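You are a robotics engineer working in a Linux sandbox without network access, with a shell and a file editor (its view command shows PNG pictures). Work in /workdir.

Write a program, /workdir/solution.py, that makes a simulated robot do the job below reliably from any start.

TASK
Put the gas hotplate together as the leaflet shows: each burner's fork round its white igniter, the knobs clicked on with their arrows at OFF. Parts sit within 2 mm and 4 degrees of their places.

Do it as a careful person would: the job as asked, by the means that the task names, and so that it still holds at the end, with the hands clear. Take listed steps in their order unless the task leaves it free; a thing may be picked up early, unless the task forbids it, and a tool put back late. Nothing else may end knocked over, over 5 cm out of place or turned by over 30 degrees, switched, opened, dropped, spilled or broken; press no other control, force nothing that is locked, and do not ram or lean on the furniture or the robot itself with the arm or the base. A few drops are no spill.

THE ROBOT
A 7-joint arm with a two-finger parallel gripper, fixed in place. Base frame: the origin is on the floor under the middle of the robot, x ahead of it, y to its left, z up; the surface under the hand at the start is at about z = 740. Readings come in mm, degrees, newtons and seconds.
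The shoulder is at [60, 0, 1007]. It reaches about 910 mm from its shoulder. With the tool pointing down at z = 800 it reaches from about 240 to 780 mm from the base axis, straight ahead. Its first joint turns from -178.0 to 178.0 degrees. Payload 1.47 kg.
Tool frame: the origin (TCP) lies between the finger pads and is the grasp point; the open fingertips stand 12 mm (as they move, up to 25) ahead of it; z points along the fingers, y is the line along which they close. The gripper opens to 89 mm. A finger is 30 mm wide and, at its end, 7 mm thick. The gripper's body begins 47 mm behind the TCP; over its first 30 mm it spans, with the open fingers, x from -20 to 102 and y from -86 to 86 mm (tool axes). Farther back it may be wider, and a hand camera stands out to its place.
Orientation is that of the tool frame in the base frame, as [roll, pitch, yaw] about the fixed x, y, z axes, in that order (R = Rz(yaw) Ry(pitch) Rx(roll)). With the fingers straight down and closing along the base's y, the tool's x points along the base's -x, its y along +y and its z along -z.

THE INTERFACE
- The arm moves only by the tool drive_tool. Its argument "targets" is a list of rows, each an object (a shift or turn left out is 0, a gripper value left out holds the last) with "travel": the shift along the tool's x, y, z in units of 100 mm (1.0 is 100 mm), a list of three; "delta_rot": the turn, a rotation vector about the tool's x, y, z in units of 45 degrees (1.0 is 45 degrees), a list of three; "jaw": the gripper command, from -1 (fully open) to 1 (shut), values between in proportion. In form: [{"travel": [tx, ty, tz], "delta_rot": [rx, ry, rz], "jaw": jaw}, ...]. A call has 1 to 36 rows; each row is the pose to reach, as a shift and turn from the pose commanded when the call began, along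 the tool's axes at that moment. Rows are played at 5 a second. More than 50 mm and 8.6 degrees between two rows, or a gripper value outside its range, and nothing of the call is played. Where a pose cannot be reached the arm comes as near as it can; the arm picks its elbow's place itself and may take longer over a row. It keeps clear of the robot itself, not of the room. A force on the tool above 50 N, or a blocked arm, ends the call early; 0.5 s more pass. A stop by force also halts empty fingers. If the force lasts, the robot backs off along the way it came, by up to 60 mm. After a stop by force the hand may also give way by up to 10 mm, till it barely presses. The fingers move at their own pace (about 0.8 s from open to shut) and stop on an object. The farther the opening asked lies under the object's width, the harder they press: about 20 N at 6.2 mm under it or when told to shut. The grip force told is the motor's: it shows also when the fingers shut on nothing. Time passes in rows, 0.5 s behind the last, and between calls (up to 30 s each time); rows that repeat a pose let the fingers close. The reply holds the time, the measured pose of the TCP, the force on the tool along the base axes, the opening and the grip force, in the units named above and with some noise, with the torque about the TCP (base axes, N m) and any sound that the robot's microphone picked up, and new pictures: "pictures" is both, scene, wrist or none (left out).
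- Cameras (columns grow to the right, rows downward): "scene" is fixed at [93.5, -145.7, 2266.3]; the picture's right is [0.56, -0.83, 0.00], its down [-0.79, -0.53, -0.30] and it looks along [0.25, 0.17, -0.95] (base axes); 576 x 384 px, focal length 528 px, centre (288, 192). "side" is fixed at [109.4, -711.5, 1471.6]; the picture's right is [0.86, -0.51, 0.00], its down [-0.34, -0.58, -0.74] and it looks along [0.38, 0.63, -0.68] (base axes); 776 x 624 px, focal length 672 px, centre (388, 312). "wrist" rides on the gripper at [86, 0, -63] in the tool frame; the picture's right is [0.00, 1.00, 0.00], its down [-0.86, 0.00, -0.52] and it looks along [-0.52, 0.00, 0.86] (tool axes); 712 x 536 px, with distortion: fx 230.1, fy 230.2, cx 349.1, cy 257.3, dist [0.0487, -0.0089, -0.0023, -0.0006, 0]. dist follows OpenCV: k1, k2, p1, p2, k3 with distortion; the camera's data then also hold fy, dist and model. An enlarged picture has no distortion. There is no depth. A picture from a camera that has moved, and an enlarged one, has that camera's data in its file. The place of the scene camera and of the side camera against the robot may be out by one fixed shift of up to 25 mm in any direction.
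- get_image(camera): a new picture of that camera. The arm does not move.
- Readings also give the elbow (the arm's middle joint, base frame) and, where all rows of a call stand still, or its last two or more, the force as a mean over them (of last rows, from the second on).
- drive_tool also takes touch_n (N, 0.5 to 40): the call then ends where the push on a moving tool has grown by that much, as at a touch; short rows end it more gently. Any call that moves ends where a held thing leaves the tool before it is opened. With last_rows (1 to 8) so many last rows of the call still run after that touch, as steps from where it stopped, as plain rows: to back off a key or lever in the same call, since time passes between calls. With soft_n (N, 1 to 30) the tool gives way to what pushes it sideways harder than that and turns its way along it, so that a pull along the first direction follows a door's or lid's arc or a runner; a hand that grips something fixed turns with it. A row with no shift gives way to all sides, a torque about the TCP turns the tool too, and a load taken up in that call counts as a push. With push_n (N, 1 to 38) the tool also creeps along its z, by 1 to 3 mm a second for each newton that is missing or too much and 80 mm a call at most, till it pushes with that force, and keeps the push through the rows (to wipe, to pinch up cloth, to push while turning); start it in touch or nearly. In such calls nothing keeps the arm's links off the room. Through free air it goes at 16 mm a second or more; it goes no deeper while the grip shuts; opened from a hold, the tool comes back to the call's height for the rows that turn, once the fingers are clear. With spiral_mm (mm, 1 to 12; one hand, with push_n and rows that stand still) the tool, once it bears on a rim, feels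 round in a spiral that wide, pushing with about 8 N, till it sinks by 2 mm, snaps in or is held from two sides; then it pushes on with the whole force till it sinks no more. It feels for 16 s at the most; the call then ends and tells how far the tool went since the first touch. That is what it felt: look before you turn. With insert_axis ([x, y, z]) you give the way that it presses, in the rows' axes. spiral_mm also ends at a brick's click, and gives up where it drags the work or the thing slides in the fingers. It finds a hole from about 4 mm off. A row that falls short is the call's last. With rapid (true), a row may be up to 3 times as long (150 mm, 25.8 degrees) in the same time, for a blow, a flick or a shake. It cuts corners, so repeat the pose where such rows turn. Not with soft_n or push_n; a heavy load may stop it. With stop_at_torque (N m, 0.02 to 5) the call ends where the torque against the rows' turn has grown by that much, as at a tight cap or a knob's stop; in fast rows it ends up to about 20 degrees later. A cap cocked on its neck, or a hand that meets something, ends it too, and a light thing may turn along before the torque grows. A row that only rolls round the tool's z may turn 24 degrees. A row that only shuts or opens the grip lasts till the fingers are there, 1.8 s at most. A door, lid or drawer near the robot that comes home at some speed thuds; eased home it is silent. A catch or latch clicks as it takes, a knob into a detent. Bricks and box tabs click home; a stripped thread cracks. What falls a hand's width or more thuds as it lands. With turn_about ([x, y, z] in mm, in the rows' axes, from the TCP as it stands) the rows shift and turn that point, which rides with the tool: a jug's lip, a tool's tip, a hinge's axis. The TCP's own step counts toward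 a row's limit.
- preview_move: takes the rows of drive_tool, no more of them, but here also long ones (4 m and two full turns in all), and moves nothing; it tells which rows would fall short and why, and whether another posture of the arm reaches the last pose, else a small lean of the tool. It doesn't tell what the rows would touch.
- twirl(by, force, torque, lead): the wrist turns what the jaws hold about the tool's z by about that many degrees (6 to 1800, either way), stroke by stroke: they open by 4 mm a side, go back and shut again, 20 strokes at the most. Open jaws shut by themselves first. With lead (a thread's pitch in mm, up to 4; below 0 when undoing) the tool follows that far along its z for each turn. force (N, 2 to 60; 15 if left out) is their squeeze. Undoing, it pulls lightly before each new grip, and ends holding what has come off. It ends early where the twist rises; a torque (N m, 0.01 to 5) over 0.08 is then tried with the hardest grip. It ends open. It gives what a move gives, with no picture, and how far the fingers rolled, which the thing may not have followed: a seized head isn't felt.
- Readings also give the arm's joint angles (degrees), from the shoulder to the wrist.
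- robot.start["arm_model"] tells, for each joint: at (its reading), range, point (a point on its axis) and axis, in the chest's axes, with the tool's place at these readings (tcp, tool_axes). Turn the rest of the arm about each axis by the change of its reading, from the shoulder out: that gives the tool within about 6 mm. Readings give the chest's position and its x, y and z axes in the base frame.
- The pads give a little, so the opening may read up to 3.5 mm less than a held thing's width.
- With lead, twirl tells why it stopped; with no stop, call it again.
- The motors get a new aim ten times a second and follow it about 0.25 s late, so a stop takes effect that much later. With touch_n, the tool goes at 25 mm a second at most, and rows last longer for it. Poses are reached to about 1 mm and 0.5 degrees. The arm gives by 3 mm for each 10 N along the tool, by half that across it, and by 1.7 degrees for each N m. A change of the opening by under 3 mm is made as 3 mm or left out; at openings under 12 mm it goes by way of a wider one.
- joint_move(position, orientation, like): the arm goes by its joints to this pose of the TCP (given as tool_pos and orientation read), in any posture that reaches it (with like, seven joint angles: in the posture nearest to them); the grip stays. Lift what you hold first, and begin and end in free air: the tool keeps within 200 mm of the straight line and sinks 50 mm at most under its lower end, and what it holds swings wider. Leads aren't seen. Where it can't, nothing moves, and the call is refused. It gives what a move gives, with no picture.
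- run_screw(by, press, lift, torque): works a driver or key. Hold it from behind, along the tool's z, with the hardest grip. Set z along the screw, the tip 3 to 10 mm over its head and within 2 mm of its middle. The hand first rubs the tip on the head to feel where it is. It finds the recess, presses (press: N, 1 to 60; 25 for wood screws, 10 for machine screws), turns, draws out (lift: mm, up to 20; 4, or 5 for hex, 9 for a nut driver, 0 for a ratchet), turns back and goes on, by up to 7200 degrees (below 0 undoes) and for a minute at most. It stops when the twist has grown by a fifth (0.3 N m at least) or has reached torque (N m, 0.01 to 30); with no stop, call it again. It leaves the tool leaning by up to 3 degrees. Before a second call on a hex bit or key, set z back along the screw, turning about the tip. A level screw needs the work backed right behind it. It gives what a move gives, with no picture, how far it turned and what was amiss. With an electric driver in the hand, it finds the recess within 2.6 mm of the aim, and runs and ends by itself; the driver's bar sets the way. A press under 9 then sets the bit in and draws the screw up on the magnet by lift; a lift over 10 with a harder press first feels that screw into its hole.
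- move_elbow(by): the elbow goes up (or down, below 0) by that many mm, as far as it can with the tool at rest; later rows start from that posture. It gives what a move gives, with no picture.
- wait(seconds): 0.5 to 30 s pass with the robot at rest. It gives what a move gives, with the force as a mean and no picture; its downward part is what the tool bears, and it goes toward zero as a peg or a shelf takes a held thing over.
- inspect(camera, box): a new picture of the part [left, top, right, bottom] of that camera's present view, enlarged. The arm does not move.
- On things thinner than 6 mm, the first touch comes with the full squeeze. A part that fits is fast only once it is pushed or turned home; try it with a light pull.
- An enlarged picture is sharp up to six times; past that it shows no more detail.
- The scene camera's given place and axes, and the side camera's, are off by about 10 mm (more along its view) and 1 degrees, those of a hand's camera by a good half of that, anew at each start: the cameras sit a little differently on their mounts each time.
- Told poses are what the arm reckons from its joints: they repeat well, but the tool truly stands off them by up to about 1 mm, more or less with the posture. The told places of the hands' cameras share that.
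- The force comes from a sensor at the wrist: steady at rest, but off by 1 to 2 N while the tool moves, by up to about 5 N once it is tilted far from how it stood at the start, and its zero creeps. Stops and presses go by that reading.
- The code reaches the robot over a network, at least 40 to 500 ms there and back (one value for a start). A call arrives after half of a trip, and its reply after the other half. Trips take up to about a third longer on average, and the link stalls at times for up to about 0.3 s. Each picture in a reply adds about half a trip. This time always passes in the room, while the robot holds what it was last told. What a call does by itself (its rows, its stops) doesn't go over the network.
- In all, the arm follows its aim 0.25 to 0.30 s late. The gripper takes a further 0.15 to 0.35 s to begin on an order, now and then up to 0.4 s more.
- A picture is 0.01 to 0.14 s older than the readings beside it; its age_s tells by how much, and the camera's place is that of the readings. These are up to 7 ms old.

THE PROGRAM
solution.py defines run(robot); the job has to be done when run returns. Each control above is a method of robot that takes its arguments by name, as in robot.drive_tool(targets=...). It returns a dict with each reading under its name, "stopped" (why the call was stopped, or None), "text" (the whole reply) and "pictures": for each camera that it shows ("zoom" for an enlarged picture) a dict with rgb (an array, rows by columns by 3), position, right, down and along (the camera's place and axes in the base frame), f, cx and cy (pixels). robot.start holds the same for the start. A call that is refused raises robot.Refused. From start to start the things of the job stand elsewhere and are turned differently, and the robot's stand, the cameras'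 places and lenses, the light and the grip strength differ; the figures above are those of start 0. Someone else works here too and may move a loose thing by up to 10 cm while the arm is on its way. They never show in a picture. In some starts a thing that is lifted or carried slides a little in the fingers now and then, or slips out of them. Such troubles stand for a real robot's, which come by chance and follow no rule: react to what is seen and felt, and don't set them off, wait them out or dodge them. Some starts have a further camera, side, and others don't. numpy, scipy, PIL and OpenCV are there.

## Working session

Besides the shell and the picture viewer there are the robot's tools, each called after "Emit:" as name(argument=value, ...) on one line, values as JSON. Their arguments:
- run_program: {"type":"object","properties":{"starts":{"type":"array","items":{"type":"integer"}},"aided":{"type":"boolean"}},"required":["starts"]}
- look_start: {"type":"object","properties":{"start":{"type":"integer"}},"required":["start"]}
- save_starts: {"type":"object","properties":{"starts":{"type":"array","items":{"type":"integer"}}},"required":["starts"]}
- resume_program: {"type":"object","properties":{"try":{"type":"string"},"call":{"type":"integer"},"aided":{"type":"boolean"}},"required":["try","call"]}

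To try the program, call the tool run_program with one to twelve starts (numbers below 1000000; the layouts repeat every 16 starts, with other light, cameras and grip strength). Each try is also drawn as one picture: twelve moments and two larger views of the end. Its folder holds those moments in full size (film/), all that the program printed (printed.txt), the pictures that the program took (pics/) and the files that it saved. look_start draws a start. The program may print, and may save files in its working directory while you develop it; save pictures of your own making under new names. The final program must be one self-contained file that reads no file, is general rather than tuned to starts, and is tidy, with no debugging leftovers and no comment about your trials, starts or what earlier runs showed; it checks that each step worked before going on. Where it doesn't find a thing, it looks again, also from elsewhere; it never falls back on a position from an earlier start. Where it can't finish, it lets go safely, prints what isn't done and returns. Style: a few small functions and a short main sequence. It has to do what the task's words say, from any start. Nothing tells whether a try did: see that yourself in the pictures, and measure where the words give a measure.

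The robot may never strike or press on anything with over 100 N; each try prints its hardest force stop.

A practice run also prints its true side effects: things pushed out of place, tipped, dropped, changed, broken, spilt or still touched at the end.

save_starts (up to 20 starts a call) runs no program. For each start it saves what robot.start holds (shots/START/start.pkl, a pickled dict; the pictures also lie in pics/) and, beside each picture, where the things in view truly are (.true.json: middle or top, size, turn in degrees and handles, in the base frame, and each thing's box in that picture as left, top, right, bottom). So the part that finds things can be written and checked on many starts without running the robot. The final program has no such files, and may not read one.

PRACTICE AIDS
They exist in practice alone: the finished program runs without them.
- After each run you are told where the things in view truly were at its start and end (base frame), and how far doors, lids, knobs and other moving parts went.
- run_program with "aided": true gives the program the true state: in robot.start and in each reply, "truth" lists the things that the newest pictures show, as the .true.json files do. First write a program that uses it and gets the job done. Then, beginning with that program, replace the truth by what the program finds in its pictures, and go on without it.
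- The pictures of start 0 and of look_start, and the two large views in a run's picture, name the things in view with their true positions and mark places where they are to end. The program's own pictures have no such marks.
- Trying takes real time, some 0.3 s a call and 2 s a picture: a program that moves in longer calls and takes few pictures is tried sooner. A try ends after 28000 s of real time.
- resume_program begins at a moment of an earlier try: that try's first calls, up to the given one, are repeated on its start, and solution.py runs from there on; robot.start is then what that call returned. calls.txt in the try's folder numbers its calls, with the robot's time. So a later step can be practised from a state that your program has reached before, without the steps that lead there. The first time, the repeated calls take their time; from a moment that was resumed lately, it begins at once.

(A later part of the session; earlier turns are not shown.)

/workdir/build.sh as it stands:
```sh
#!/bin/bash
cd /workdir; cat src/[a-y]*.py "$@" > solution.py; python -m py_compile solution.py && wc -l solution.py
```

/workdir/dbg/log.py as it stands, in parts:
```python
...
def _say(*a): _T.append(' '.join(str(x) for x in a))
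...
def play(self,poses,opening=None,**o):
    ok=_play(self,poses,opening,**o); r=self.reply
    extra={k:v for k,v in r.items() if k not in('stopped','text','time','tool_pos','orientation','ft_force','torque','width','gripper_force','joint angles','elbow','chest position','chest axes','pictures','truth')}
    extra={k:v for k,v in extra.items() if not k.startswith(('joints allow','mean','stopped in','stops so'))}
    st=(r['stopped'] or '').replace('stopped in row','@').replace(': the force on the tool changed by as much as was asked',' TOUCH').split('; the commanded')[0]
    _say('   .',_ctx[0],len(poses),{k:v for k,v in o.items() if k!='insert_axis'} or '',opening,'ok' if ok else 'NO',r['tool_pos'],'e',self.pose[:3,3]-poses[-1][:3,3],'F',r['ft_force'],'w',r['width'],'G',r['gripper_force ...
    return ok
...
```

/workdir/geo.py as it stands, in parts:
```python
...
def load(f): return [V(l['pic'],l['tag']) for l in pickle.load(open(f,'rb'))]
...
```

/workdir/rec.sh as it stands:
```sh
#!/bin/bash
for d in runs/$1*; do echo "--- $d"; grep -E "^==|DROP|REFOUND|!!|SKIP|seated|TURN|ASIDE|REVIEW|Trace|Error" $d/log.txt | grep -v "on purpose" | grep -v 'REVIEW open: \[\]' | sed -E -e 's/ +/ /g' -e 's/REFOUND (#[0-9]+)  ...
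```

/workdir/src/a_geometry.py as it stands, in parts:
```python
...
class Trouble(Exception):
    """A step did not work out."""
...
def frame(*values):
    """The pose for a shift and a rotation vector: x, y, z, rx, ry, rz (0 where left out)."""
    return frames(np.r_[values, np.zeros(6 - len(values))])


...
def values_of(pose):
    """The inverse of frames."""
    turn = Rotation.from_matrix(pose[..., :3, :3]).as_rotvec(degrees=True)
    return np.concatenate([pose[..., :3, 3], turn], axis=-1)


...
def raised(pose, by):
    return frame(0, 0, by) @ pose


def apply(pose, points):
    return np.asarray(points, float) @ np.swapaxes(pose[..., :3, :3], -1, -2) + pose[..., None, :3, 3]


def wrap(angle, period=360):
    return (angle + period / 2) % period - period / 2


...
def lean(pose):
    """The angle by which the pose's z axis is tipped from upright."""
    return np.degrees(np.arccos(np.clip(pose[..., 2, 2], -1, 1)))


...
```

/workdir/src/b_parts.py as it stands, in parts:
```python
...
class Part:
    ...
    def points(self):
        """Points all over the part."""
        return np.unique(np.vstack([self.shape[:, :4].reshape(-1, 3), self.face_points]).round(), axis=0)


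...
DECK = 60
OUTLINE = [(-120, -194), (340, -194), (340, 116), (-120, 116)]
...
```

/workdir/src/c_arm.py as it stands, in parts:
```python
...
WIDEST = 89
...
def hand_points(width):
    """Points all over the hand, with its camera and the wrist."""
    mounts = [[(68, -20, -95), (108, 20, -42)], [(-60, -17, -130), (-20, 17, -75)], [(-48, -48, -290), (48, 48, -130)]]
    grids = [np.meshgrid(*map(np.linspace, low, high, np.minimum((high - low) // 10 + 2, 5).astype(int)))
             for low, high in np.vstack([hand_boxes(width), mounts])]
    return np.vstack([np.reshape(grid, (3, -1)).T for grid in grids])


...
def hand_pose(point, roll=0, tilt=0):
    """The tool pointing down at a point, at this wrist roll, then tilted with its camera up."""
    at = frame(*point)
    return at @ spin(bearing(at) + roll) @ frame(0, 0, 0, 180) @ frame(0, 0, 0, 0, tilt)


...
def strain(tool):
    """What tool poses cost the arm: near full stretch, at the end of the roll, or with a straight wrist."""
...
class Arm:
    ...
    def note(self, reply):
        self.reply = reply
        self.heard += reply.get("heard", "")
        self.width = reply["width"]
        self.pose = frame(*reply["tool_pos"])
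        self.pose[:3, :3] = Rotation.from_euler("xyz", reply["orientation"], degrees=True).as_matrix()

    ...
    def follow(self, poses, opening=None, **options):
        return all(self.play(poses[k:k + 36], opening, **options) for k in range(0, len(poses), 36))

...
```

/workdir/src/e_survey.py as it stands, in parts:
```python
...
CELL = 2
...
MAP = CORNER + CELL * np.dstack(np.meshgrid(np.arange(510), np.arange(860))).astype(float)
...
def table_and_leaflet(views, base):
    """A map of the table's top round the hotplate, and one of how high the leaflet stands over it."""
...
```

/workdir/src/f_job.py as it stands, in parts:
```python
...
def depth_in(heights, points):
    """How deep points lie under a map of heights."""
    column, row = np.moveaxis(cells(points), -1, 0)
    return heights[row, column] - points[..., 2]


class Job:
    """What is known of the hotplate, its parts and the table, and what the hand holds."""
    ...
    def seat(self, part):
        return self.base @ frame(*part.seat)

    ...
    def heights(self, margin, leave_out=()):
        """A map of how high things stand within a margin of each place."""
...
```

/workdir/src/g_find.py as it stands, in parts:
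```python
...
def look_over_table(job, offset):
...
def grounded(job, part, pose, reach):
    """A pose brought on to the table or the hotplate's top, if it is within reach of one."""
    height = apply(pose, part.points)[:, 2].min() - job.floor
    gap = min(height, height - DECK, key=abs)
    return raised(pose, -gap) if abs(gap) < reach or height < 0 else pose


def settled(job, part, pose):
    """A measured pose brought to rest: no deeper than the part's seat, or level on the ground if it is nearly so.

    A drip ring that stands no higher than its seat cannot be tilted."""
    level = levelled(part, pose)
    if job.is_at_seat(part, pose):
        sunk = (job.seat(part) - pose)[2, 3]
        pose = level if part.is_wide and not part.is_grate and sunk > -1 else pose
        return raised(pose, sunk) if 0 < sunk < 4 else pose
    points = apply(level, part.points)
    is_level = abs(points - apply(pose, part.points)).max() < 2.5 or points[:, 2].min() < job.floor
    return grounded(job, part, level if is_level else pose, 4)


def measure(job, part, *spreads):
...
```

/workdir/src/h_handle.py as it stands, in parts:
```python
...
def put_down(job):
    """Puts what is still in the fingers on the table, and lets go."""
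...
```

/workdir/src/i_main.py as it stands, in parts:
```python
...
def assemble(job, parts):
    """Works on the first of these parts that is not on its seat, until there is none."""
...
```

```bash
cd /workdir; cat src/d_vision.py src/e_survey.py
```

```text
# ---------------------------------------------------------------- measuring with the hand camera

class View:
    """An enlarged (and so undistorted) picture, with the pose of the hand that took it."""

    def __init__(self, picture, eye):
        self.rgb = picture["rgb"].astype(np.float32)
        self.focal, self.centre = picture["f"], np.array([picture["cx"], picture["cy"]])
        self.eye, self.width = eye, eye.arm.width
        self.tool = told_pose(picture) @ inv(eye.told_mount)
        self.tool[:3, 3] = eye.arm.pose[:3, 3]
        bluish = self.rgb[(self.rgb[..., 2] > 1.2 * self.rgb[..., 0]) & (self.rgb[..., 2] > 60)]
        if len(bluish) > self.rgb[..., 0].size / 10:
            eye.table_colour = np.median(bluish, axis=0)
        self.table_colour = eye.table_colour

    @property
    def camera(self):
        return self.tool @ self.eye.mount

    def pixels(self, points):
        local = (points - self.camera[:3, 3]) @ self.camera[:3, :3]
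        return self.centre + self.focal * local[..., :2] / np.maximum(local[..., 2:], 1)

    def sample(self, image, points, border=cv2.BORDER_CONSTANT):
        """What an image that is laid over the picture holds at a table of points."""
        return cv2.remap(image, self.pixels(points).astype(np.float32), None, cv2.INTER_LINEAR, borderMode=border)

    def colours(self, points, blur=0.8):
        """The colours at a table of points; blur is in pixels."""
        return self.sample(cv2.GaussianBlur(self.rgb, (0, 0), blur), points, cv2.BORDER_REPLICATE)

    def unhidden(self):
        """An image that is 1 where the picture is not covered by the hand."""
        size = np.array(self.rgb.shape[1::-1])
        pixels = np.dstack(np.meshgrid(*[(np.arange(80) + 0.5) * length / 80 for length in size]))
        rays = np.insert((pixels - self.centre) / self.focal, 2, 1, axis=-1)
        return cv2.resize(np.float32(self.shows(apply(self.camera, 300 * rays))), size)

    def covered(self, points):
        """An image that is 1 where a cloud of points, some 3 mm apart, covers the picture."""
        image = np.zeros(self.rgb.shape[:2], np.float32)
        radii = 2.5 * self.focal / norm(points - self.camera[:3, 3], axis=1)
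        for column, row, radius in np.c_[np.clip(self.pixels(points), -999, 9999), radii].round().astype(int).tolist():
            cv2.circle(image, (column, row), radius, 1, -1)
        return image

    def shows(self, points):
        """Which points lie in the picture and not behind the hand."""
        pixels = self.pixels(points)
        free = np.all((pixels > 4) & (pixels < np.array(self.rgb.shape[1::-1]) - 5), axis=-1)
        lens = self.eye.mount[:3, 3]
        rays = (points - self.tool[:3, 3]) @ self.tool[:3, :3] - lens + 1e-9
        for low, high in hand_boxes(self.width):
            near, far = (low - 1.5 - lens) / rays, (high + 1.5 - lens) / rays
            enter, leave = np.minimum(near, far).max(axis=-1), np.maximum(near, far).min(axis=-1)
            free &= (enter > leave) | (enter > 1)
        return free

    def edges(self, shape, poses):
        """Where a shape's edges lie as seen from here, the directions across them, and which face the camera."""
        lens = apply(inv(poses), [self.camera[:3, 3]])
        above = np.where(lens[..., 2] > shape[:, 0, 2], 1, -1)
        across = unit(np.cross(shape[:, 0] - lens, shape[:, 4])) * above[..., None]
        outermost = np.einsum("nkd,...nd->...nk", shape[:, :4], across).argmax(axis=-1)
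        return (apply(poses, shape[np.arange(len(shape)), outermost]), across @ np.swapaxes(poses[..., :3, :3], -1, -2),
                above * shape[:, 5, 1] >= 0)

    def contrast(self, points, across, shade, scale):
        """How strong an edge is at each of a table of points, between samples about scale mm to its sides."""
        pixel = norm(points.mean(axis=(0, 1)) - self.camera[:3, 3]) / self.focal
        half = max(scale, 1.3 * pixel)
        beside = np.hstack([points - half * across, points + half * across])
        inner, outer = np.split(self.colours(beside, 0.6 * half / pixel), 2, axis=1)
        step = (inner - outer) * (0.8 + 80 / (15 + np.maximum(inner, outer).max(axis=-1, keepdims=True)))
        return norm(step, axis=-1) * (shade * step.sum(axis=-1) >= 0)


def told_pose(picture):
    pose = frame(*picture["position"])
    pose[:3, :3] = Rotation.from_matrix(np.c_[picture["right"], picture["down"], picture["along"]]).as_matrix()
    return pose


class Eye:
    """The hand camera. Its mount is its pose in the tool frame."""

    def __init__(self, robot, arm):
        self.robot, self.arm = robot, arm
        picture = robot.start["pictures"]["wrist"]
        fx, fy = picture["f"], picture.get("fy", picture["f"])
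        self.lens = np.array([[fx, 0, picture["cx"]], [0, fy, picture["cy"]], [0, 0, 1]])
        self.distortion = np.array(picture.get("dist", np.zeros(5)), float)
        self.size = np.array(picture["rgb"].shape[1::-1])
        self.mount = self.told_mount = inv(arm.pose) @ told_pose(picture)
        self.table_colour = np.array([90.0, 115.0, 150.0])

    def look(self, points=None):
        """A picture that takes in these points, or the whole view."""
        middle = half = self.size / 2
        if points is not None:
            local = apply(inv(self.arm.pose @ self.mount), points)
            rays = np.clip(local / np.maximum(local[:, 2:], 1), -1.7, 1.7)
            pixels = cv2.projectPoints(rays, np.zeros(3), np.zeros(3), self.lens, self.distortion)[0][:, 0]
            low, high = np.clip(pixels.min(axis=0), 0, self.size), np.clip(pixels.max(axis=0), 0, self.size)
            half = half * np.clip(np.max((high - low) / self.size) * 1.1, 1 / 7, 1)
            middle = np.clip((low + high) / 2, half, self.size - half)
        box = np.r_[middle - half, middle + half].round().astype(int).tolist()
        return View(self.robot.inspect(camera="wrist", box=box)["pictures"]["zoom"], self)


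def extent(shape, pose, margin):
    """Points round a shape, to frame a picture of it."""
    points = shape[:, :4].reshape(-1, 3)[::3]
    ways = margin * np.array([(1, 0, 0), (-1, 0, 0), (0, 1, 0), (0, -1, 0)])
    return apply(pose, np.vstack([points + way for way in ways]))


def edge_score(shape, views, poses, scale):
    """For each pose, how well the shape's edges fall on edges of the pictures."""
    total = 0
    for view in views:
        points, _, facing = view.edges(shape, poses[0])
        seen = facing & view.shows(points)
        if seen.any():
            strength = view.contrast(*view.edges(shape[seen], poses)[:2], shape[seen, 5, 0], scale)
            total = total + np.sum(strength / (strength + 40), axis=1)
    return total + np.zeros(len(poses))


def search(shape, views, pose, spread, pivot):
    """The best pose within about a spread of this one, by random guesses that close in."""
    random = np.random.default_rng(0)
    shape = shape[random.permutation(len(shape))[:220]]
    levers = norm(shape[:, 0] - pivot[:3, 3], axis=1).mean() * np.pi / 180
    reach = np.max(spread * [1, 1, 1, levers, levers, levers])
    moves, size = np.zeros((1, 6)), reach
    while True:
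        moves = moves[np.arange(500) % len(moves)]
        moves[20:] += random.normal(size=(480, 6)) * np.minimum(spread, size / np.r_[1, 1, 1, levers, levers, levers])
        poses = pose @ pivot @ frames(moves) @ inv(pivot)
        score = edge_score(shape, views, poses, max(size / 3, 0.3)) - 0.5 * np.sum((moves / spread) ** 2, axis=1)
        moves = moves[np.argsort(-score)[:20]]
        if size < 0.5:
            return pose @ pivot @ frames(moves[0]) @ inv(pivot)
        size *= 0.55


def edge_offsets(shape, view, pose, reach):
    """For each edge sample in view: its place, the direction across it, the way to the picture's edge, a weight."""
    points, across, facing = view.edges(shape, pose)
    seen = facing & view.shows(points)
    points, across, ways = points[seen], across[seen], np.linspace(-reach, reach, 31)
    if not seen.any():
        return points, across, np.zeros(0), np.zeros(0)
    probes = points[:, None] + ways[:, None] * across[:, None]
    strength = view.contrast(probes, across[:, None], shape[seen, 5, :1], reach / 8)
    left, mid, right = strength[:, :-2], strength[:, 1:-1], strength[:, 2:]
    peaks = mid * (mid >= left) * (mid > right)
    rows, best = np.arange(len(points)), np.argmax(peaks * np.exp(-(ways[1:-1] / reach) ** 2), axis=1)
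    left, mid, right, peak = (a[rows, best] for a in (left, mid, right, peaks))
    fraction = np.clip(0.5 * (right - left) / np.maximum(2 * mid - left - right, 1e-6), -1, 1)
    return points, across, ways[best + 1] + fraction * (ways[1] - ways[0]), peak ** 2 / (peak ** 2 + 15 ** 2)


def all_edge_offsets(shape, views, pose, reach):
    """The same as edge_offsets, over several pictures."""
    return map(np.concatenate, zip(*[edge_offsets(shape, view, pose, reach) for view in views]))


def motion_rows(points, across, pose):
    """How far edges move across themselves for small shifts and turns about a pose."""
    across = across @ pose[:3, :3]
    return np.hstack([across, np.radians(np.cross(apply(inv(pose), points), across))])


def robust_step(rows, offsets, weights, scale, spread, so_far):
    """The change that best closes the offsets, ignoring stray ones; the total change is expected within spread."""
    step = np.zeros(len(spread))
    for _ in range(6):
        weight = weights / (1 + ((offsets - rows @ step) / scale) ** 2) / 0.6 ** 2
        step = np.linalg.solve((rows.T * weight) @ rows + np.diag(spread ** -2.0),
                               (rows.T * weight) @ offsets - so_far / spread ** 2)
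    return step


def fit(shape, views, pose, spread, pivot=np.eye(4)):
    """A shape's pose, and the share of its edges that the pictures confirm.

    spread tells how far off the given pose may be: three shifts and three turns, in the pivot's frame."""
    spread = np.maximum(spread, 1e-3)
    found = search(shape, views, pose, spread, pivot)
    for reach in (1.5, 1.0, 0.8, 0.8):
        points, across, offsets, weights = all_edge_offsets(shape, views, found, reach)
        rows = motion_rows(points, across, found @ pivot)
        step = robust_step(rows, offsets, weights, reach / 4, spread, values_of(inv(pose @ pivot) @ found @ pivot))
        found = found @ pivot @ frames(step) @ inv(pivot)
    confirmed = np.sum(weights * (abs(offsets - rows @ step) < 0.4))
    return found, confirmed / max(len(weights), len(shape) / 4)


def calibrate(eye, views, base):
    """Fits the camera's mount and the hotplate's pose together to views of its two plates."""
    spread, start = np.array([50, 50, 20, 0.05, 0.05, 20, 8, 8, 8, 1.5, 1.5, 1.5]), base
    for reach in (14, 10, 6, 4, 2.5, 1.5, 1.2):
        rows, offsets, weights = [], [], []
        for view in views:
            points, across, offset, weight = edge_offsets(PLATE_EDGES, view, base, reach)
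            rows.append(np.hstack([motion_rows(points, across, base), -motion_rows(points, across, view.camera)]))
            offsets.append(offset)
            weights.append(weight)
        rows, offsets, weights = map(np.concatenate, (rows, offsets, weights))
        so_far = np.r_[values_of(inv(start) @ base), values_of(inv(eye.told_mount) @ eye.mount)]
        step = robust_step(rows, offsets, weights, reach / 2.5, spread, so_far)
        base, eye.mount = base @ frames(step[:6]), eye.mount @ frames(step[6:])
    return base, np.mean(weights * (abs(offsets - rows @ step) < 0.8))


# ---------------------------------------------------------------- finding things on the table
# A map is an array over the table, with a row for each y and a column for each x.

CELL = 2
LEAFLET_SLOPE = 2.5
CORNER = np.array([100, -860])
MAP = CORNER + CELL * np.dstack(np.meshgrid(np.arange(510), np.arange(860))).astype(float)


def cells(points):
    """The maps' column and row under each point."""
    return np.clip(np.rint((points[..., :2] - CORNER) / CELL), 0, np.array(MAP.shape[1::-1]) - 1).astype(np.int32)


def ramp(values, zero, one):
    return np.clip((values - zero) / (one - zero), 0, 1)


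def tints(colours):
    """How much colours, given as shares of the table's, look like the table and like each kind of part."""
    red, green, blue = np.moveaxis(colours, -1, 0)
    warmth, yellowness = (red - blue) / (red + blue + 0.1), (green - blue) / (green + blue + 0.1)
    neutral, redness = ramp(warmth, 0.45, 0.33), ramp((red - 2 * green + blue) / (red + green + 0.1), 0.13, 0.25)
    return {"table": ramp(warmth, 0.1, 0.06) * ramp(green, 0.3, 0.5),
            "white": ramp(warmth + 0.15 * (green - 1), 0.05, 0.11) * ramp(green, 0.45, 0.65) * neutral,
            "cream": ramp(warmth, 0.1, 0.16) * ramp(green, 1, 1.25) * neutral,
            "black": ramp(green + 0.27 * ramp(warmth, 0.12, 0.02), 0.65, 0.4) * neutral,
            "brass": ramp(yellowness, 0.18, 0.27) * (1 - redness) * ramp(green, 0.25, 0.45),
            "red": redness}


def tint_maps(views, height):
    """Maps of the tints at this height, with the uneven light taken out; 0 where no picture reaches."""
    points = np.dstack([MAP, np.full(MAP.shape[:2], height)])
    total, weights, coarse = 1e-6, 1e-6, points[2::5, 2::5]
    for view in views:
        weight = view.shows(coarse) * unit(coarse - view.camera[:3, 3])[..., 2] ** 6
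        weight = cv2.resize(cv2.erode(weight, np.ones((3, 3))), MAP.shape[1::-1])[..., None]
        total, weights = total + weight * view.colours(points, 0.5) / view.table_colour, weights + weight
    colours = np.float32(total / weights)
    bare = np.float32((colours[..., :1] < 1.25 * colours[..., 2:]) & (abs(colours[..., 1:2] - 1.05) < 0.35))
    table = (cv2.blur(colours * bare, (70, 70)) + 0.02) / (cv2.blur(bare, (70, 70))[..., None] + 0.02)
    return {name: tint * (weights[..., 0] > 1e-4) for name, tint in tints(colours / table).items()}


def match(inside, outside, depth, size, period):
    """The place and turn at which an outline best has one map inside it and the other round it, and its score.

    depth tells for points (x, y) how far inside the outline they lie."""
    steps = np.arange(-(size // CELL) - 8, size // CELL + 9) * CELL
    grid = np.dstack([*np.meshgrid(steps, steps), np.zeros((len(steps),) * 2)])
    best = -1, None
    for turn in range(0, period or 1, 4):
        inward = depth((grid @ spin(turn)[:3, :3])[..., :2])
        score = 1
        for layer, zone in ((inside, inward > 0), (outside, (inward < -4) & (inward > -12))):
            score = score * cv2.filter2D(np.float32(layer), -1, np.float32(zone / zone.sum()))
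        _, peak, _, (column, row) = cv2.minMaxLoc(score)
        if peak > best[0]:
            best = peak, frame(*MAP[row, column], 0, 0, 0, turn)
    return best


def deck_depth(points):
    """How far points lie inside the hotplate's bare top."""
    low, high = np.array(OUTLINE[0]), np.array(OUTLINE[2])
    rim = np.minimum(points - low, high - points).min(axis=-1)
    return np.min([rim] + [norm(points - at, axis=-1) - radius for at, radius in PLATES], axis=0)


def find_hotplate(views, height):
    cream = tint_maps(views, height)["cream"]
    score, pose = match(cream, 1 - cream, deck_depth, 400, 360)
    if score < 0.5:
        raise Trouble("the hotplate is not to be seen")
    return raised(pose, height)


def find_part(part, views, floor, free):
    """Where a part lies on a surface, looked for where the map free is set. None if it is not there."""
    looks = tint_maps(views, floor + part.face)
    inside = np.maximum(looks[part.colour], 0.35 * (1 - looks["table"])) * free
    outside = (1 - looks[part.colour] + looks["table"]) / 2
    score, pose = match(inside, outside, part.depth, int(part.radii[1] * 1.5), part.period % 360)
    return raised(pose, floor) if score > 0.4 else None


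def table_and_leaflet(views, base):
    """A map of the table's top round the hotplate, and one of how high the leaflet stands over it."""
    blue = tint_maps(views, base[2, 3] - DECK)["table"] > 0.5
    blue = cv2.morphologyEx(np.uint8(blue), cv2.MORPH_OPEN, np.ones((15, 15)))
    top = cv2.fillConvexPoly(np.zeros_like(blue), cv2.convexHull(cv2.findNonZero(blue)), 1)
    cv2.fillConvexPoly(top, cells(apply(base, np.c_[OUTLINE, np.zeros(4)])), 0)
    paper = cv2.morphologyEx(top & ~blue, cv2.MORPH_OPEN, np.ones((110, 15)))
    paper[MAP[..., 0] < base[0, 3] + 200] = 0
    behind = np.maximum.accumulate(cv2.dilate(paper, np.ones((15, 9))), axis=1)
    return top & ~behind, np.minimum(np.cumsum(behind, axis=1) * CELL * LEAFLET_SLOPE, 400)
```

```bash
cd /workdir; python - <<'E'
p='src/g_find.py'
s=open(p).read()
old='''    points = apply(level, part.points)
    is_level = abs(points - apply(pose, part.points)).max() < 2.5 or points[:, 2].min() < job.floor
    return grounded(job, part, level if is_level else pose, 4)
'''
new='''    points = apply(level, part.points)
    is_low = points[:, 2].min() < job.floor and abs(wrap(lean(pose), 180)) < 20
    is_level = is_low or abs(points - apply(pose, part.points)).max() < 2.5
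    return grounded(job, part, level if is_level else pose, 4)
'''
assert old in s
open(p,'w').write(s.replace(old,new))
E
cat > mkknob.py <<'E'
"""usage: mkknob.py drop|plain RUN...  -> dbg/knobs.py (state for resuming just before / among the knobs)"""
import sys, pickle, numpy as np
S=[]
for r in sys.argv[2:]:
    L=pickle.load(open(f'runs/{r}/log.pkl','rb'))
    e=[l for l in L if l['index']==12][0]
    S.append(dict(base=e['base'].round(6).tolist(),mount=(np.linalg.inv(e['told'])@e['mount']).round(6).tolist(),told=e['told'].round(6).tolist(),poses=[p[0].round(6).tolist() for p in e['parts']]))
    t=e['time']; calls=[l.split() for l in open(f'runs/{r}/calls.txt') if l[0].isdigit()]
    before=[c for c in calls if float(c[1])<t-0.5]
    print(r,'call before the knobs:',before[-1],len(L))
open('dbg/knobs.py','w').write('''
_S=%r
_WHICH=%r; _MODE='tip'
'''%(S,[12,13,14] if sys.argv[1]=='drop' else [])+open('dbg/knobs_body.py').read())
E
cat > dbg/knobs_body.py <<'E'
_rng=np.random.default_rng(); _dropped=set(); _travel0=travel
def travel(job,goal,opening=None):
    arm=job.arm; part=job.load
    if part is None or part in _dropped or _ctx[0]!='carry_to' or job.parts.index(part) not in _WHICH: return _travel0(job,goal,opening)
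    _dropped.add(part); mode=_rng.choice(['tip','early','plate'],p=[.35,.35,.3])
    if mode=='tip':
        room=cv2.distanceTransform(np.uint8(job.table&(job.heights(0,[part])<job.floor+1)),cv2.DIST_L2,3)*CELL
        best=None
        for _ in range(1500):
            k=_rng.integers(room.size)
            if room.ravel()[k]<part.radii[1]+55: continue
            t=hand_pose(np.r_[MAP.reshape(-1,2)[k],job.floor+120],_rng.uniform(-110,110),0)@frame(0,0,0,0,_rng.uniform(60,88))
            t[:3,3]+=np.r_[MAP.reshape(-1,2)[k],job.floor+120]-(t@job.held@part.middle)[:3,3]
            t=raised(t,max(depth_in(job.heights(24,[part]),apply(t,np.vstack([hand_points(WIDEST),apply(job.held,part.points)]))).max()+10,-60))
            c=strain(t)+strain(raised(t,100))+0.2*(t[2,3]-job.floor)-0.5*min(room.ravel()[k],130)
            if best is None or c<best[0]: best=c,t
        _travel0(job,best[1]); _say('  DROP at',(arm.pose@job.held)[:3,3],'lean %.0f'%lean(arm.pose@job.held))
        arm.play([arm.aim]*4,WIDEST); arm.width=0
        raise Trouble('dropped on purpose')
    got=[]
    arm.follow=lambda rows,*a,**k:got.extend(rows) or True
    _travel0(job,goal,opening); del arm.follow
    at=apply(inv(job.base),(np.array(got)@job.held)[:,:3,3])[:,:2]
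    rim=np.minimum(at-OUTLINE[0],OUTLINE[2]-at).min(axis=1)
    first=min(int(np.argmax(rim>-part.radii[1]-15)),len(got)-3)
    k=int(_rng.integers(first,len(got)-2) if mode=='plate' else _rng.integers(max(first-8,1),max(first-1,2)))
    if k>30: arm.follow(got[:k-20]); got=got[k-20:]; k=20
    rows=got[:k+3]; steps=values_of(inv(arm.aim)@np.array(rows)); jaw=float(1-2*max(part.width+6,14)/WIDEST)
    T=[{"travel":(s[:3]/100).tolist(),"delta_rot":(s[3:]/45).tolist(),**({'jaw':jaw} if i>=k else {})} for i,s in enumerate(steps)]
    arm.note(arm.robot.drive_tool(targets=T)); arm.aim=arm.pose; arm.width=0
    _say('  DROP at',(got[k]@job.held)[:3,3],mode)
    raise Trouble('dropped on purpose')

def _run(robot):
    robot.start=robot.r.get_image(camera='wrist')
    job=Job(robot); _J[:]=[job,None,None]
    S=min(_S,key=lambda S:norm(np.array(S['told'])-job.eye.told_mount))
    job.eye.mount=job.eye.told_mount@np.array(S['mount']); job.base=np.array(S['base']); job.floor=job.base[2,3]-DECK
    for k,(p,pose) in enumerate(zip(job.parts,S['poses'])):
        p.pose=np.array(pose); p.done=p.touched=k<12; p.steps=int(k<12)
    views=look_over_table(job,0)
    job.table,job.leaflet=table_and_leaflet(views,job.base)
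    if not _WHICH:
        a,b=job.parts[12:14]
        a.pose=job.seat(a); a.done=a.clicked=a.touched=True; a.steps=1
        b.pose=frame(383,-267,780); b.lost=b.touched=True; b.steps=1
    else:
        globals()['review']=lambda job:None
    try:
        assemble(job,job.parts); print('done')
    except Trouble as t: print('Stopped',t)
    with suppress(Trouble): put_down(job)
E
python mkknob.py plain 042_start313; ./build.sh dbg/log.py dbg/knobs.py
```

```text
1686 solution.pyTraceback (most recent call last):
  File "/workdir/mkknob.py", line 9, in <module>
    before=[c for c in calls if float(c[1])<t-0.5]
                                            ~^~~~
TypeError: unsupported operand type(s) for -: 'NoneType' and 'float'
cat: dbg/knobs.py: No such file or directory
```

Emit:
resume_program(try="042_start313", call=448, aided=true)

```text
start 313: the program ran to its end; ended at 781 s after 0 calls; force stops 0; side effects: none; picture: runs/043_start313/film.png
truly, at the start (base frame, mm): hotplate base middle [445.0, 70.0, 789.0], turned -90.0 degrees; large drip ring middle [352.0, 416.0, 747.0], turned -82.0 degrees; large burner body middle [720.0, 271.0, 756.0], turned -15.0 degrees; large flame ring middle [690.0, 126.0, 748.0], turned -82.0 degrees; black ring cap middle [709.0, -16.0, 747.0], turned -151.0 degrees; inner flame crown middle [440.0, 592.0, 750.0], turned -121.0 degrees; inner burner disc middle [340.0, 660.0, 747.0], turned -62.0 degrees; large grate middle [734.0, 475.0, 774.0], turned -98.0 degrees; small drip ring middle [342.0, -268.0, 747.0], turned -82.0 degrees; small burner body middle [746.0, -226.0, 755.0], turned 145.0 degrees; small flame ring middle [853.0, -227.0, 748.0], turned -143.0 degrees; small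 burner disc middle [691.0, -417.0, 747.0], turned -90.0 degrees; small grate middle [542.0, -275.0, 774.0], turned -87.0 degrees; red gas knob middle [385.0, -390.0, 754.0], turned -90.0 degrees; red gas knob middle [323.0, -495.0, 754.0], turned 162.0 degrees; red gas knob middle [420.0, -513.0, 754.0], turned 130.0 degrees
truly, at the end (base frame, mm): hotplate base middle [445.0, 70.0, 789.0], turned -90.0 degrees; large drip ring middle [473.0, 180.0, 807.0], turned -111.0 degrees; large burner body middle [467.0, 180.0, 822.0], turned -89.0 degrees; large flame ring middle [473.0, 179.0, 834.0], turned -71.0 degrees; black ring cap middle [473.0, 180.0, 843.0], turned -122.0 degrees; inner flame crown middle [474.0, 179.0, 836.0], turned -162.0 degrees; inner burner disc middle [473.0, 180.0, 847.0], turned -113.0 degrees; large grate middle [473.0, 180.0, 834.0], turned -180.0 degrees; small drip ring middle [473.0, -54.0, 807.0], turned -51.0 degrees; small burner body middle [467.0, -55.0, 821.0], turned -92.0 degrees; small flame ring middle [473.0, -55.0, 834.0], turned -130.0 degrees; small burner disc middle [473.0, -54.0, 843.0], turned -50.0 degrees; small grate middle [472.0, -54.0, 834.0], turned -90.0 degrees; red gas knob middle [322.0, 230.0, 817.0], turned -90.0 degrees; red gas knob middle [323.0, -495.0, 754.0], turned 162.0 degrees; red gas knob middle [348.0, -331.0, 753.0], turned -13.0 degrees
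Traceback (most recent call last):
  File "solution.py", line 1684, in run
    try: _run(_Spy(robot))
         ~~~~^^^^^^^^^^^^^
  File "solution.py", line 1591, in run
    job = Job(robot)
  File "solution.py", line 787, in __init__
    self.eye = Eye(robot, self.arm)
               ~~~^^^^^^^^^^^^^^^^^
  File "solution.py", line 541, in __init__
    picture = robot.start["pictures"]["wrist"]
              ~~~~~~~~~~~~~~~~~~~~~~~^^^^^^^^^
KeyError: 'wrist'
```

```bash
cd /workdir; ls -la dbg/knobs* mkknob.py; diff src/g_find.py src_v27/g_find.py; python - <<'E'
import pickle
L=pickle.load(open('runs/042_start313/log.pkl','rb'))
print([(k,l['index'],l['time']) for k,l in enumerate(L) if l['index']==12][:3])
E
grep -n -A1 "^== red gas knob" runs/042_start313/log.txt runs/042_start297/log.txt runs/042_start276/log.txt | cut -c1-220; ls runs | tail -4
```

```text
-rw-r--r-- 1 agent agent 3136 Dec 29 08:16 dbg/knobs_body.py
-rw-r--r-- 1 agent agent  805 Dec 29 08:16 mkknob.py
110,113c110
<     """A measured pose brought to rest: no deeper than the part's seat, or level on the ground if it is nearly so.
< 
<     A drip ring that stands no higher than its seat cannot be tilted."""
<     level = levelled(part, pose)
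---
>     """A measured pose brought to rest: no deeper than the part's seat, or level on the ground if it is nearly so."""
116d112
<         pose = level if part.is_wide and not part.is_grate and sunk > -1 else pose
117a114
>     level = levelled(part, pose)
119,120c116
<     is_low = points[:, 2].min() < job.floor and abs(wrap(lean(pose), 180)) < 20
<     is_level = is_low or abs(points - apply(pose, part.points)).max() < 2.5
---
>     is_level = abs(points - apply(pose, part.points)).max() < 2.5 or points[:, 2].min() < job.floor
[(219, 12, None), (220, 12, None), (221, 12, None)]
runs/042_start313/log.txt:356:== red gas knob
runs/042_start313/log.txt-357-   . travel 19  89 ok [369.2, -371.0, 865.1] e [-0.8 -0.2 -0. ] F [-0.1, -0.1, 0.5] w 88.8 G 0.1 J [-14  13 -38 122  10  48  -8]   t 710.1
--
runs/042_start313/log.txt:378:== red gas knob
runs/042_start313/log.txt-379-   . travel 31  89 ok [405.6, -490.0, 865.0] e [ 0.  -0.4 -0.1] F [-0.1, -0.3, 0.2] w 88.8 G 0.1 J [-32  34 -29  92  18  59 -11]   t 756.7
--
runs/042_start297/log.txt:363:== red gas knob
runs/042_start297/log.txt-364-   . travel 22  89 ok [406.4, -489.8, 865.8] e [ 0.8 -0.2  0.8] F [0.3, -0.6, 0.1] w 88.8 G 0.0 J [-33  33 -27  92  17  58 -11]   t 680.4
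--
runs/042_start297/log.txt:384:== red gas knob
runs/042_start297/log.txt-385-   . travel 27  89 ok [370.6, -368.9, 864.7] e [ 0.7 -0.  -0.3] F [0.3, -0.6, 0.1] w 88.8 G 0.0 J [  7  19 -59 122  21  50 -16]   t 721.1
--
runs/042_start297/log.txt:405:== red gas knob
runs/042_start297/log.txt-406-   . travel 27  89 ok [315.1, -470.0, 863.5] e [ 1.   0.  -1.5] F [0.2, -0.5, 0.2] w 88.8 G 0.0 J [-14  30 -54 109  29  56 -20]   t 760.0
--
runs/042_start276/log.txt:308:== red gas knob
runs/042_start276/log.txt-309-   . travel 20  89 ok [439.5, -423.0, 864.9] e [0.2 0.4 0.4] F [-0.4, 0.2, -0.1] w 88.9 G 0.1 J [  88  -37 -127  100  -33   60   21]   t 635.3
--
runs/042_start276/log.txt:330:== red gas knob
runs/042_start276/log.txt-331-   . travel 32  89 ok [363.9, -492.5, 865.0] e [-0.9  0.2  0.5] F [-0.2, 0.2, -0.2] w 88.9 G 0.0 J [  78  -40 -124   96  -37   63   23]   t 686.5
--
runs/042_start276/log.txt:362:== red gas knob
runs/042_start276/log.txt-363-   . travel 24  89 ok [335.3, -368.0, 864.0] e [ 0.3 -0.  -0.5] F [-0.4, 0.3, -0.1] w 88.9 G 0.1 J [ 49 -41 -94 124 -48  62  34]   t 750.0
042_start276
042_start297
042_start313
043_start313
```

```bash
cd /workdir; python - <<'E'
s=open('mkknob.py').read()
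s=s.replace("t=e['time']; calls=","T=open(f'runs/{r}/log.txt').read().split('\\n'); t=float([l for l in T[T.index('== red gas knob'):] if l.startswith('   .')][0].split()[-1]); calls=")
open('mkknob.py','w').write(s)
E
python mkknob.py plain 042_start313 && ./build.sh dbg/log.py dbg/knobs.py && tail -22 solution.py | cut -c1-140
```

```text
042_start313 call before the knobs: ['415', '704.1', 's', 'inspect'] 999
1741 solution.py
    _say('  DROP at',(got[k]@job.held)[:3,3],mode)
    raise Trouble('dropped on purpose')

def _run(robot):
    robot.start=robot.r.get_image(camera='wrist')
    job=Job(robot); _J[:]=[job,None,None]
    S=min(_S,key=lambda S:norm(np.array(S['told'])-job.eye.told_mount))
    job.eye.mount=job.eye.told_mount@np.array(S['mount']); job.base=np.array(S['base']); job.floor=job.base[2,3]-DECK
    for k,(p,pose) in enumerate(zip(job.parts,S['poses'])):
        p.pose=np.array(pose); p.done=p.touched=k<12; p.steps=int(k<12)
    views=look_over_table(job,0)
    job.table,job.leaflet=table_and_leaflet(views,job.base)
    if not _WHICH:
        a,b=job.parts[12:14]
        a.pose=job.seat(a); a.done=a.clicked=a.touched=True; a.steps=1
        b.pose=frame(383,-267,780); b.lost=b.touched=True; b.steps=1
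    else:
        globals()['review']=lambda job:None
    try:
        assemble(job,job.parts); print('done')
    except Trouble as t: print('Stopped',t)
    with suppress(Trouble): put_down(job)
```

Emit:
resume_program(try="042_start313", call=448, aided=true)

```text
start 313: the program ran to its end; ended at 781 s after 1 calls; force stops 0; side effects: none; picture: runs/044_start313/film.png
truly, at the start (base frame, mm): hotplate base middle [445.0, 70.0, 789.0], turned -90.0 degrees; large drip ring middle [352.0, 416.0, 747.0], turned -82.0 degrees; large burner body middle [720.0, 271.0, 756.0], turned -15.0 degrees; large flame ring middle [690.0, 126.0, 748.0], turned -82.0 degrees; black ring cap middle [709.0, -16.0, 747.0], turned -151.0 degrees; inner flame crown middle [440.0, 592.0, 750.0], turned -121.0 degrees; inner burner disc middle [340.0, 660.0, 747.0], turned -62.0 degrees; large grate middle [734.0, 475.0, 774.0], turned -98.0 degrees; small drip ring middle [342.0, -268.0, 747.0], turned -82.0 degrees; small burner body middle [746.0, -226.0, 755.0], turned 145.0 degrees; small flame ring middle [853.0, -227.0, 748.0], turned -143.0 degrees; small burner disc middle [691.0, -417.0, 747.0], turned -90.0 degrees; small grate middle [542.0, -275.0, 774.0], turned -87.0 degrees; red gas knob middle [385.0, -390.0, 754.0], turned -90.0 degrees; red gas knob middle [323.0, -495.0, 754.0], turned 162.0 degrees; red gas knob middle [420.0, -513.0, 754.0], turned 130.0 degrees
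truly, at the end (base frame, mm): hotplate base middle [445.0, 70.0, 789.0], turned -90.0 degrees; large drip ring middle [473.0, 180.0, 807.0], turned -111.0 degrees; large burner body middle [467.0, 180.0, 822.0], turned -89.0 degrees; large flame ring middle [473.0, 179.0, 834.0], turned -71.0 degrees; black ring cap middle [473.0, 180.0, 843.0], turned -122.0 degrees; inner flame crown middle [474.0, 179.0, 836.0], turned -162.0 degrees; inner burner disc middle [473.0, 180.0, 847.0], turned -113.0 degrees; large grate middle [473.0, 180.0, 834.0], turned -180.0 degrees; small drip ring middle [473.0, -54.0, 807.0], turned -51.0 degrees; small burner body middle [467.0, -55.0, 821.0], turned -92.0 degrees; small flame ring middle [473.0, -55.0, 834.0], turned -130.0 degrees; small burner disc middle [473.0, -54.0, 843.0], turned -50.0 degrees; small grate middle [472.0, -54.0, 834.0], turned -90.0 degrees; red gas knob middle [322.0, 230.0, 817.0], turned -90.0 degrees; red gas knob middle [323.0, -495.0, 754.0], turned 162.0 degrees; red gas knob middle [348.0, -331.0, 753.0], turned -13.0 degrees
Traceback (most recent call last):
  File "solution.py", line 1684, in run
    try: _run(_Spy(robot))
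         ~~~~^^^^^^^^^^^^^
  File "solution.py", line 1725, in _run
    job=Job(robot); _J[:]=[job,None,None]
  File "solution.py", line 786, in __init__
    self.arm = Arm(robot)
               ~~~^^^^^^^
  File "solution.py", line 374, in __init__
    self.note(robot.start)
    ~~~~~~~~~^^^^^^^^^^^^^
  File "solution.py", line 386, in note
    self.width = reply["width"]
                 ~~~~~^^^^^^^^^
KeyError: 'width'
```

```bash
cd /workdir; sed -i "s/robot.start=robot.r.get_image(camera='wrist')/robot.start=dict(robot.r.start,pictures=robot.r.get_image(camera='wrist')['pictures']) if 'width' in robot.r.start else dict(robot.r.wait(seconds=0.5),pictures=robot.r.get_image(camera='wrist')['pictures'])/" dbg/knobs_body.py; python mkknob.py plain 042_start313 && ./build.sh dbg/log.py dbg/knobs.py && grep -n "robot.start=" solution.py
```

```text
042_start313 call before the knobs: ['415', '704.1', 's', 'inspect'] 999
1741 solution.py
1724:    robot.start=dict(robot.r.start,pictures=robot.r.get_image(camera='wrist')['pictures']) if 'width' in robot.r.start else dict(robot.r.wait(seconds=0.5),pictures=robot.r.get_image(camera='wrist')['pictures'])
```

Emit:
resume_program(try="042_start313", call=448, aided=true)

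```text
start 313: the program ran to its end; ended at 1927 s after 491 calls; force stops 0; side effects: none; picture: runs/045_start313/film.png
truly, at the start (base frame, mm): hotplate base middle [445.0, 70.0, 789.0], turned -90.0 degrees; large drip ring middle [352.0, 416.0, 747.0], turned -82.0 degrees; large burner body middle [720.0, 271.0, 756.0], turned -15.0 degrees; large flame ring middle [690.0, 126.0, 748.0], turned -82.0 degrees; black ring cap middle [709.0, -16.0, 747.0], turned -151.0 degrees; inner flame crown middle [440.0, 592.0, 750.0], turned -121.0 degrees; inner burner disc middle [340.0, 660.0, 747.0], turned -62.0 degrees; large grate middle [734.0, 475.0, 774.0], turned -98.0 degrees; small drip ring middle [342.0, -268.0, 747.0], turned -82.0 degrees; small burner body middle [746.0, -226.0, 755.0], turned 145.0 degrees; small flame ring middle [853.0, -227.0, 748.0], turned -143.0 degrees; small burner disc middle [691.0, -417.0, 747.0], turned -90.0 degrees; small grate middle [542.0, -275.0, 774.0], turned -87.0 degrees; red gas knob middle [385.0, -390.0, 754.0], turned -90.0 degrees; red gas knob middle [323.0, -495.0, 754.0], turned 162.0 degrees; red gas knob middle [420.0, -513.0, 754.0], turned 130.0 degrees
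truly, at the end (base frame, mm): hotplate base middle [445.0, 70.0, 789.0], turned -90.0 degrees; large drip ring middle [473.0, 180.0, 807.0], turned -111.0 degrees; large burner body middle [467.0, 180.0, 822.0], turned -89.0 degrees; large flame ring middle [473.0, 179.0, 834.0], turned -71.0 degrees; black ring cap middle [473.0, 180.0, 843.0], turned -122.0 degrees; inner flame crown middle [474.0, 179.0, 836.0], turned -162.0 degrees; inner burner disc middle [473.0, 180.0, 847.0], turned -113.0 degrees; large grate middle [473.0, 180.0, 834.0], turned -180.0 degrees; small drip ring middle [472.0, -54.0, 807.0], turned -51.0 degrees; small burner body middle [467.0, -55.0, 821.0], turned -92.0 degrees; small flame ring middle [473.0, -55.0, 834.0], turned -130.0 degrees; small burner disc middle [473.0, -54.0, 843.0], turned -50.0 degrees; small grate middle [472.0, -54.0, 834.0], turned -90.0 degrees; red gas knob middle [322.0, 230.0, 817.0], turned -90.0 degrees; red gas knob middle [322.0, -55.0, 817.0], turned -91.0 degrees; red gas knob middle [322.0, 130.0, 817.0], turned -90.0 degrees
Trying again: the fingers met something on their way to the red gas knob
done
```

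```bash
cd /workdir; ./rec.sh 045 3000; grep -E "cand|REFOUND|fit measure|TURN|ASIDE|!!|^==|seated|elbow" runs/045_start313/log.txt | cut -c1-190
```

```text
--- runs/045_start313

 red gas knob F#46(360,-333,762) [ 1.7 -0.1 0.5] tilt 129/125 R[red gas knob] T 36 roll -126!! pick_up the fingers met something on their way to knob F#129(360,-333,761) [ 1.9 -0.2 0.4] tilt 128/125 R[red gas knob] T 40 roll -134 A tool 63 roll 93 part lean 27 drop 3 F#196(514,-347,740) [ 0.4 0.4 -0.3] tilt 0/0 R[red gas knob] OK
== red gas knob
  cand #20 [ 351.5 -336.2  746.2] r 0.20 ERR [7.9 4.5 1.6] tilt 52/125 yaw -0.3
  cand #26 [ 360.1 -333.2  758. ] r 0.40 ERR [ 1.7 -0.1 -3.5] tilt 129/125 yaw -1.6
  cand #29 [ 324.5 -493.9  741.6] r 0.20 ERR [ 1.2 -0.7  1. ] tilt 8/0 yaw 1.0
  cand #32 [ 360.4 -333.6  759.4] r 0.37 ERR [ 2.  -0.2 -2. ] tilt 128/125 yaw -2.2
  cand #40 [ 360.5 -333.7  758.7] r 0.40 ERR [ 1.9 -0.4 -2.6] tilt 127/125 yaw 1.1
  cand #43 [ 324.7 -497.   739.7] r 0.21 ERR [ 1.6 -2.2 -0.7] tilt 1/0 yaw -1.6
  cand #46 [ 360.2 -333.1  758. ] r 0.37 ERR [ 1.9  0.4 -3.5] tilt 128/125 yaw -2.0
  REFOUND #46 [ 360.1 -333.2  762. ] ERR [ 1.7 -0.1  0.5] tilt 129/125 yaw -1.6
  TURN grip tool lean 36 roll -126
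  fit measure  #87 q0.65 s3 d[-3.5 -0.8  1.4  0.   0.   0.1] ERR [ 2.5 -1.4 -3. ] tilt 129/125 yaw -1.6 [ 360.9 -334.6  758.5]
!! pick_up the fingers met something on their way to the red gas knob
  cand #103 [ 360.4 -333.3  758.6] r 0.40 ERR [ 1.9 -0.2 -2.8] tilt 128/125 yaw -0.2
  cand #109 [ 360.3 -333.8  759.2] r 0.38 ERR [ 1.7 -0.4 -2. ] tilt 127/125 yaw 1.0
  cand #112 [ 324.7 -493.5  741.6] r 0.19 ERR [ 1.3 -0.5  1.1] tilt 9/0 yaw 1.6
  cand #115 [ 360.3 -333.4  758.7] r 0.38 ERR [ 1.8 -0.3 -2.7] tilt 128/125 yaw 0.0
  cand #123 [ 358.3 -332.7  757.5] r 0.35 ERR [ 1.5  0.4 -5.6] tilt 138/125 yaw -0.0
  cand #126 [ 324.4 -497.2  738.7] r 0.20 ERR [ 1.2 -2.5 -1.7] tilt 1/0 yaw -0.6
  cand #129 [ 360.4 -333.7  759.5] r 0.39 ERR [ 1.9 -0.2 -1.8] tilt 127/125 yaw 0.5
  REFOUND #129 [ 360.4 -333.3  761.8] ERR [ 1.9 -0.2  0.4] tilt 128/125 yaw -0.2
  TURN grip tool lean 40 roll -134
  fit measure  #180 q0.37 s3 d[ 2.7  2.2  1.   0.  -0.  -0.6] ERR [ 2.2 -2.6 -2.2] tilt 128/125 yaw 0.2 [ 360.7 -335.7  759.1]
  ASIDE [ 501.9 -359.8  761.2] tool 63 roll 93 part lean 27 drop 3
  elbow [23.0, -295.1, 1018.0] [122.9, -246.0, 1163.0] [ -82.   50.   32.   85.   35.   78. -125.] None [-0.4 -0.5  0.6]
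  cand #196 [ 514.2 -347.5  737.3] r 0.58 ERR [ 0.4  0.4 -3.1] tilt 1/0 yaw -1.0
  REFOUND #196 [ 514.4 -347.6  740.1] ERR [ 0.4  0.4 -0.3] tilt 0/0 yaw -1.0
  fit measure  #247 q0.93 s3 d[ 0.3 -1.3 -0.  -0.   0.   0.6] ERR [ 1.4 -0.4 -0.3] tilt 0/0 yaw -0.4 [ 515.4 -348.4  740.1]
  fit measure  #248 q0.90 s4 d[ 2.6  0.  -0.2 -0.  -0.  -0.1] ERR [0.2 1.4 0.1] tilt 0/0 yaw 0.1 [ 491.2 -311.6  740.5]
  fit measure  #249 q0.87 s3 d[-3.6  2.7 -0.1  0.  -0.   0.2] ERR [ 0.5 -3.  -0. ] tilt 0/0 yaw 0.3 [ 491.5 -316.1  740.4]
  fit measure_load  #250 q0.94 s6 d[-0.3 -1.7  3.2  0.2  1.1 -0.1] ERR [1.5 1.6 1.2] tilt 1/1 yaw 0.2 [321.7 133.7 830.6]
  seated True [-0.1  0.1  0.6  0.3  0.3 -0.2]
== red gas knob
  fit measure_turn  #256 q0.83 s4 d[-0.4  4.2 -0.   0.   0.  -6.1] ERR [ 2.5 -1.2 -0.3] tilt 0/0 yaw -0.1 [ 325.5 -496.2  740.1]
  fit measure  #257 q0.81 s3 d[ 0.6  1.4  0.   0.  -0.   0.4] ERR [ 1.5 -2.3 -0.2] tilt 0/0 yaw 0.2 [ 324.5 -497.3  740.2]
  fit measure_load  #258 q0.92 s4 d[ 0.3 -1.7 -0.6  0.3  0.1 -0.4] ERR [1.6 1.1 0.8] tilt 0/0 yaw 0.3 [321.5 -50.8 833.2]
  seated True [ 0.1  0.1  0.3  0.3  0.  -0.5]
```

```bash
cd /workdir; sed -i "s/    job.eye.mount=job.eye.told_mount@np.array(S\['mount'\]);/    job.eye.told_mount=np.array(S['told']); job.eye.mount=job.eye.told_mount@np.array(S['mount']);/" dbg/knobs_body.py; python mkknob.py drop 042_start313 042_start297 042_start276 041_start289 041_start290 041_start293 041_start294 041_start295 041_start300 && ./build.sh dbg/log.py dbg/knobs.py && grep -c "job.eye.told_mount=np.array" solution.py; python - <<'E'
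import re,numpy as np
s=open('/workdir/dbg/knobs.py').read(); S=eval(s.split('\n')[1][3:])
T=np.array([x['told'] for x in S]); print(np.round([[np.linalg.norm(a-b) for a in T] for b in T],1))
E
```

```text
042_start313 call before the knobs: ['415', '704.1', 's', 'inspect'] 999
042_start297 call before the knobs: ['422', '674.8', 's', 'inspect'] 308
042_start276 call before the knobs: ['338', '629.9', 's', 'inspect'] 256
041_start289 call before the knobs: ['357', '621.1', 's', 'inspect'] 258
041_start290 call before the knobs: ['377', '688.0', 's', 'inspect'] 272
041_start293 call before the knobs: ['371', '705.7', 's', 'inspect'] 276
041_start294 call before the knobs: ['372', '706.5', 's', 'inspect'] 255
041_start295 call before the knobs: ['455', '798.7', 's', 'inspect'] 322
041_start300 call before the knobs: ['385', '770.4', 's', 'inspect'] 288
1741 solution.py
1
[[0.  0.7 0.8 2.  1.1 0.4 1.6 0.6 1.9]
 [0.7 0.  0.5 2.2 0.6 0.7 2.1 0.2 2.3]
 [0.8 0.5 0.  1.7 0.4 0.8 1.8 0.4 2. ]
 [2.  2.2 1.7 0.  2.  2.  1.2 2.  1. ]
 [1.1 0.6 0.4 2.  0.  1.2 2.2 0.5 2.3]
 [0.4 0.7 0.8 2.  1.2 0.  1.6 0.7 1.8]
 [1.6 2.1 1.8 1.2 2.2 1.6 0.  2.  0.3]
 [0.6 0.2 0.4 2.  0.5 0.7 2.  0.  2.2]
 [1.9 2.3 2.  1.  2.3 1.8 0.3 2.2 0. ]]
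```

```bash
cd /workdir; python - <<'E'
s=open('mkknob.py').read()
s=s.replace("    print(r,","    S[-1]['t']=float(before[-1][1])\n    print(r,")
open('mkknob.py','w').write(s)
s=open('dbg/knobs_body.py').read()
s=s.replace("S=min(_S,key=lambda S:norm(np.array(S['told'])-job.eye.told_mount))","S=min(_S,key=lambda S:abs(S['t']+0.7-robot.start['time'])); _say('state',S['t'],robot.start['time'])")
open('dbg/knobs_body.py','w').write(s)
E
python mkknob.py drop 042_start297 042_start276 041_start289 041_start290 041_start294 041_start295 041_start300 >/dev/null && ./build.sh dbg/log.py dbg/knobs.py
```

```text
1741 solution.py
```

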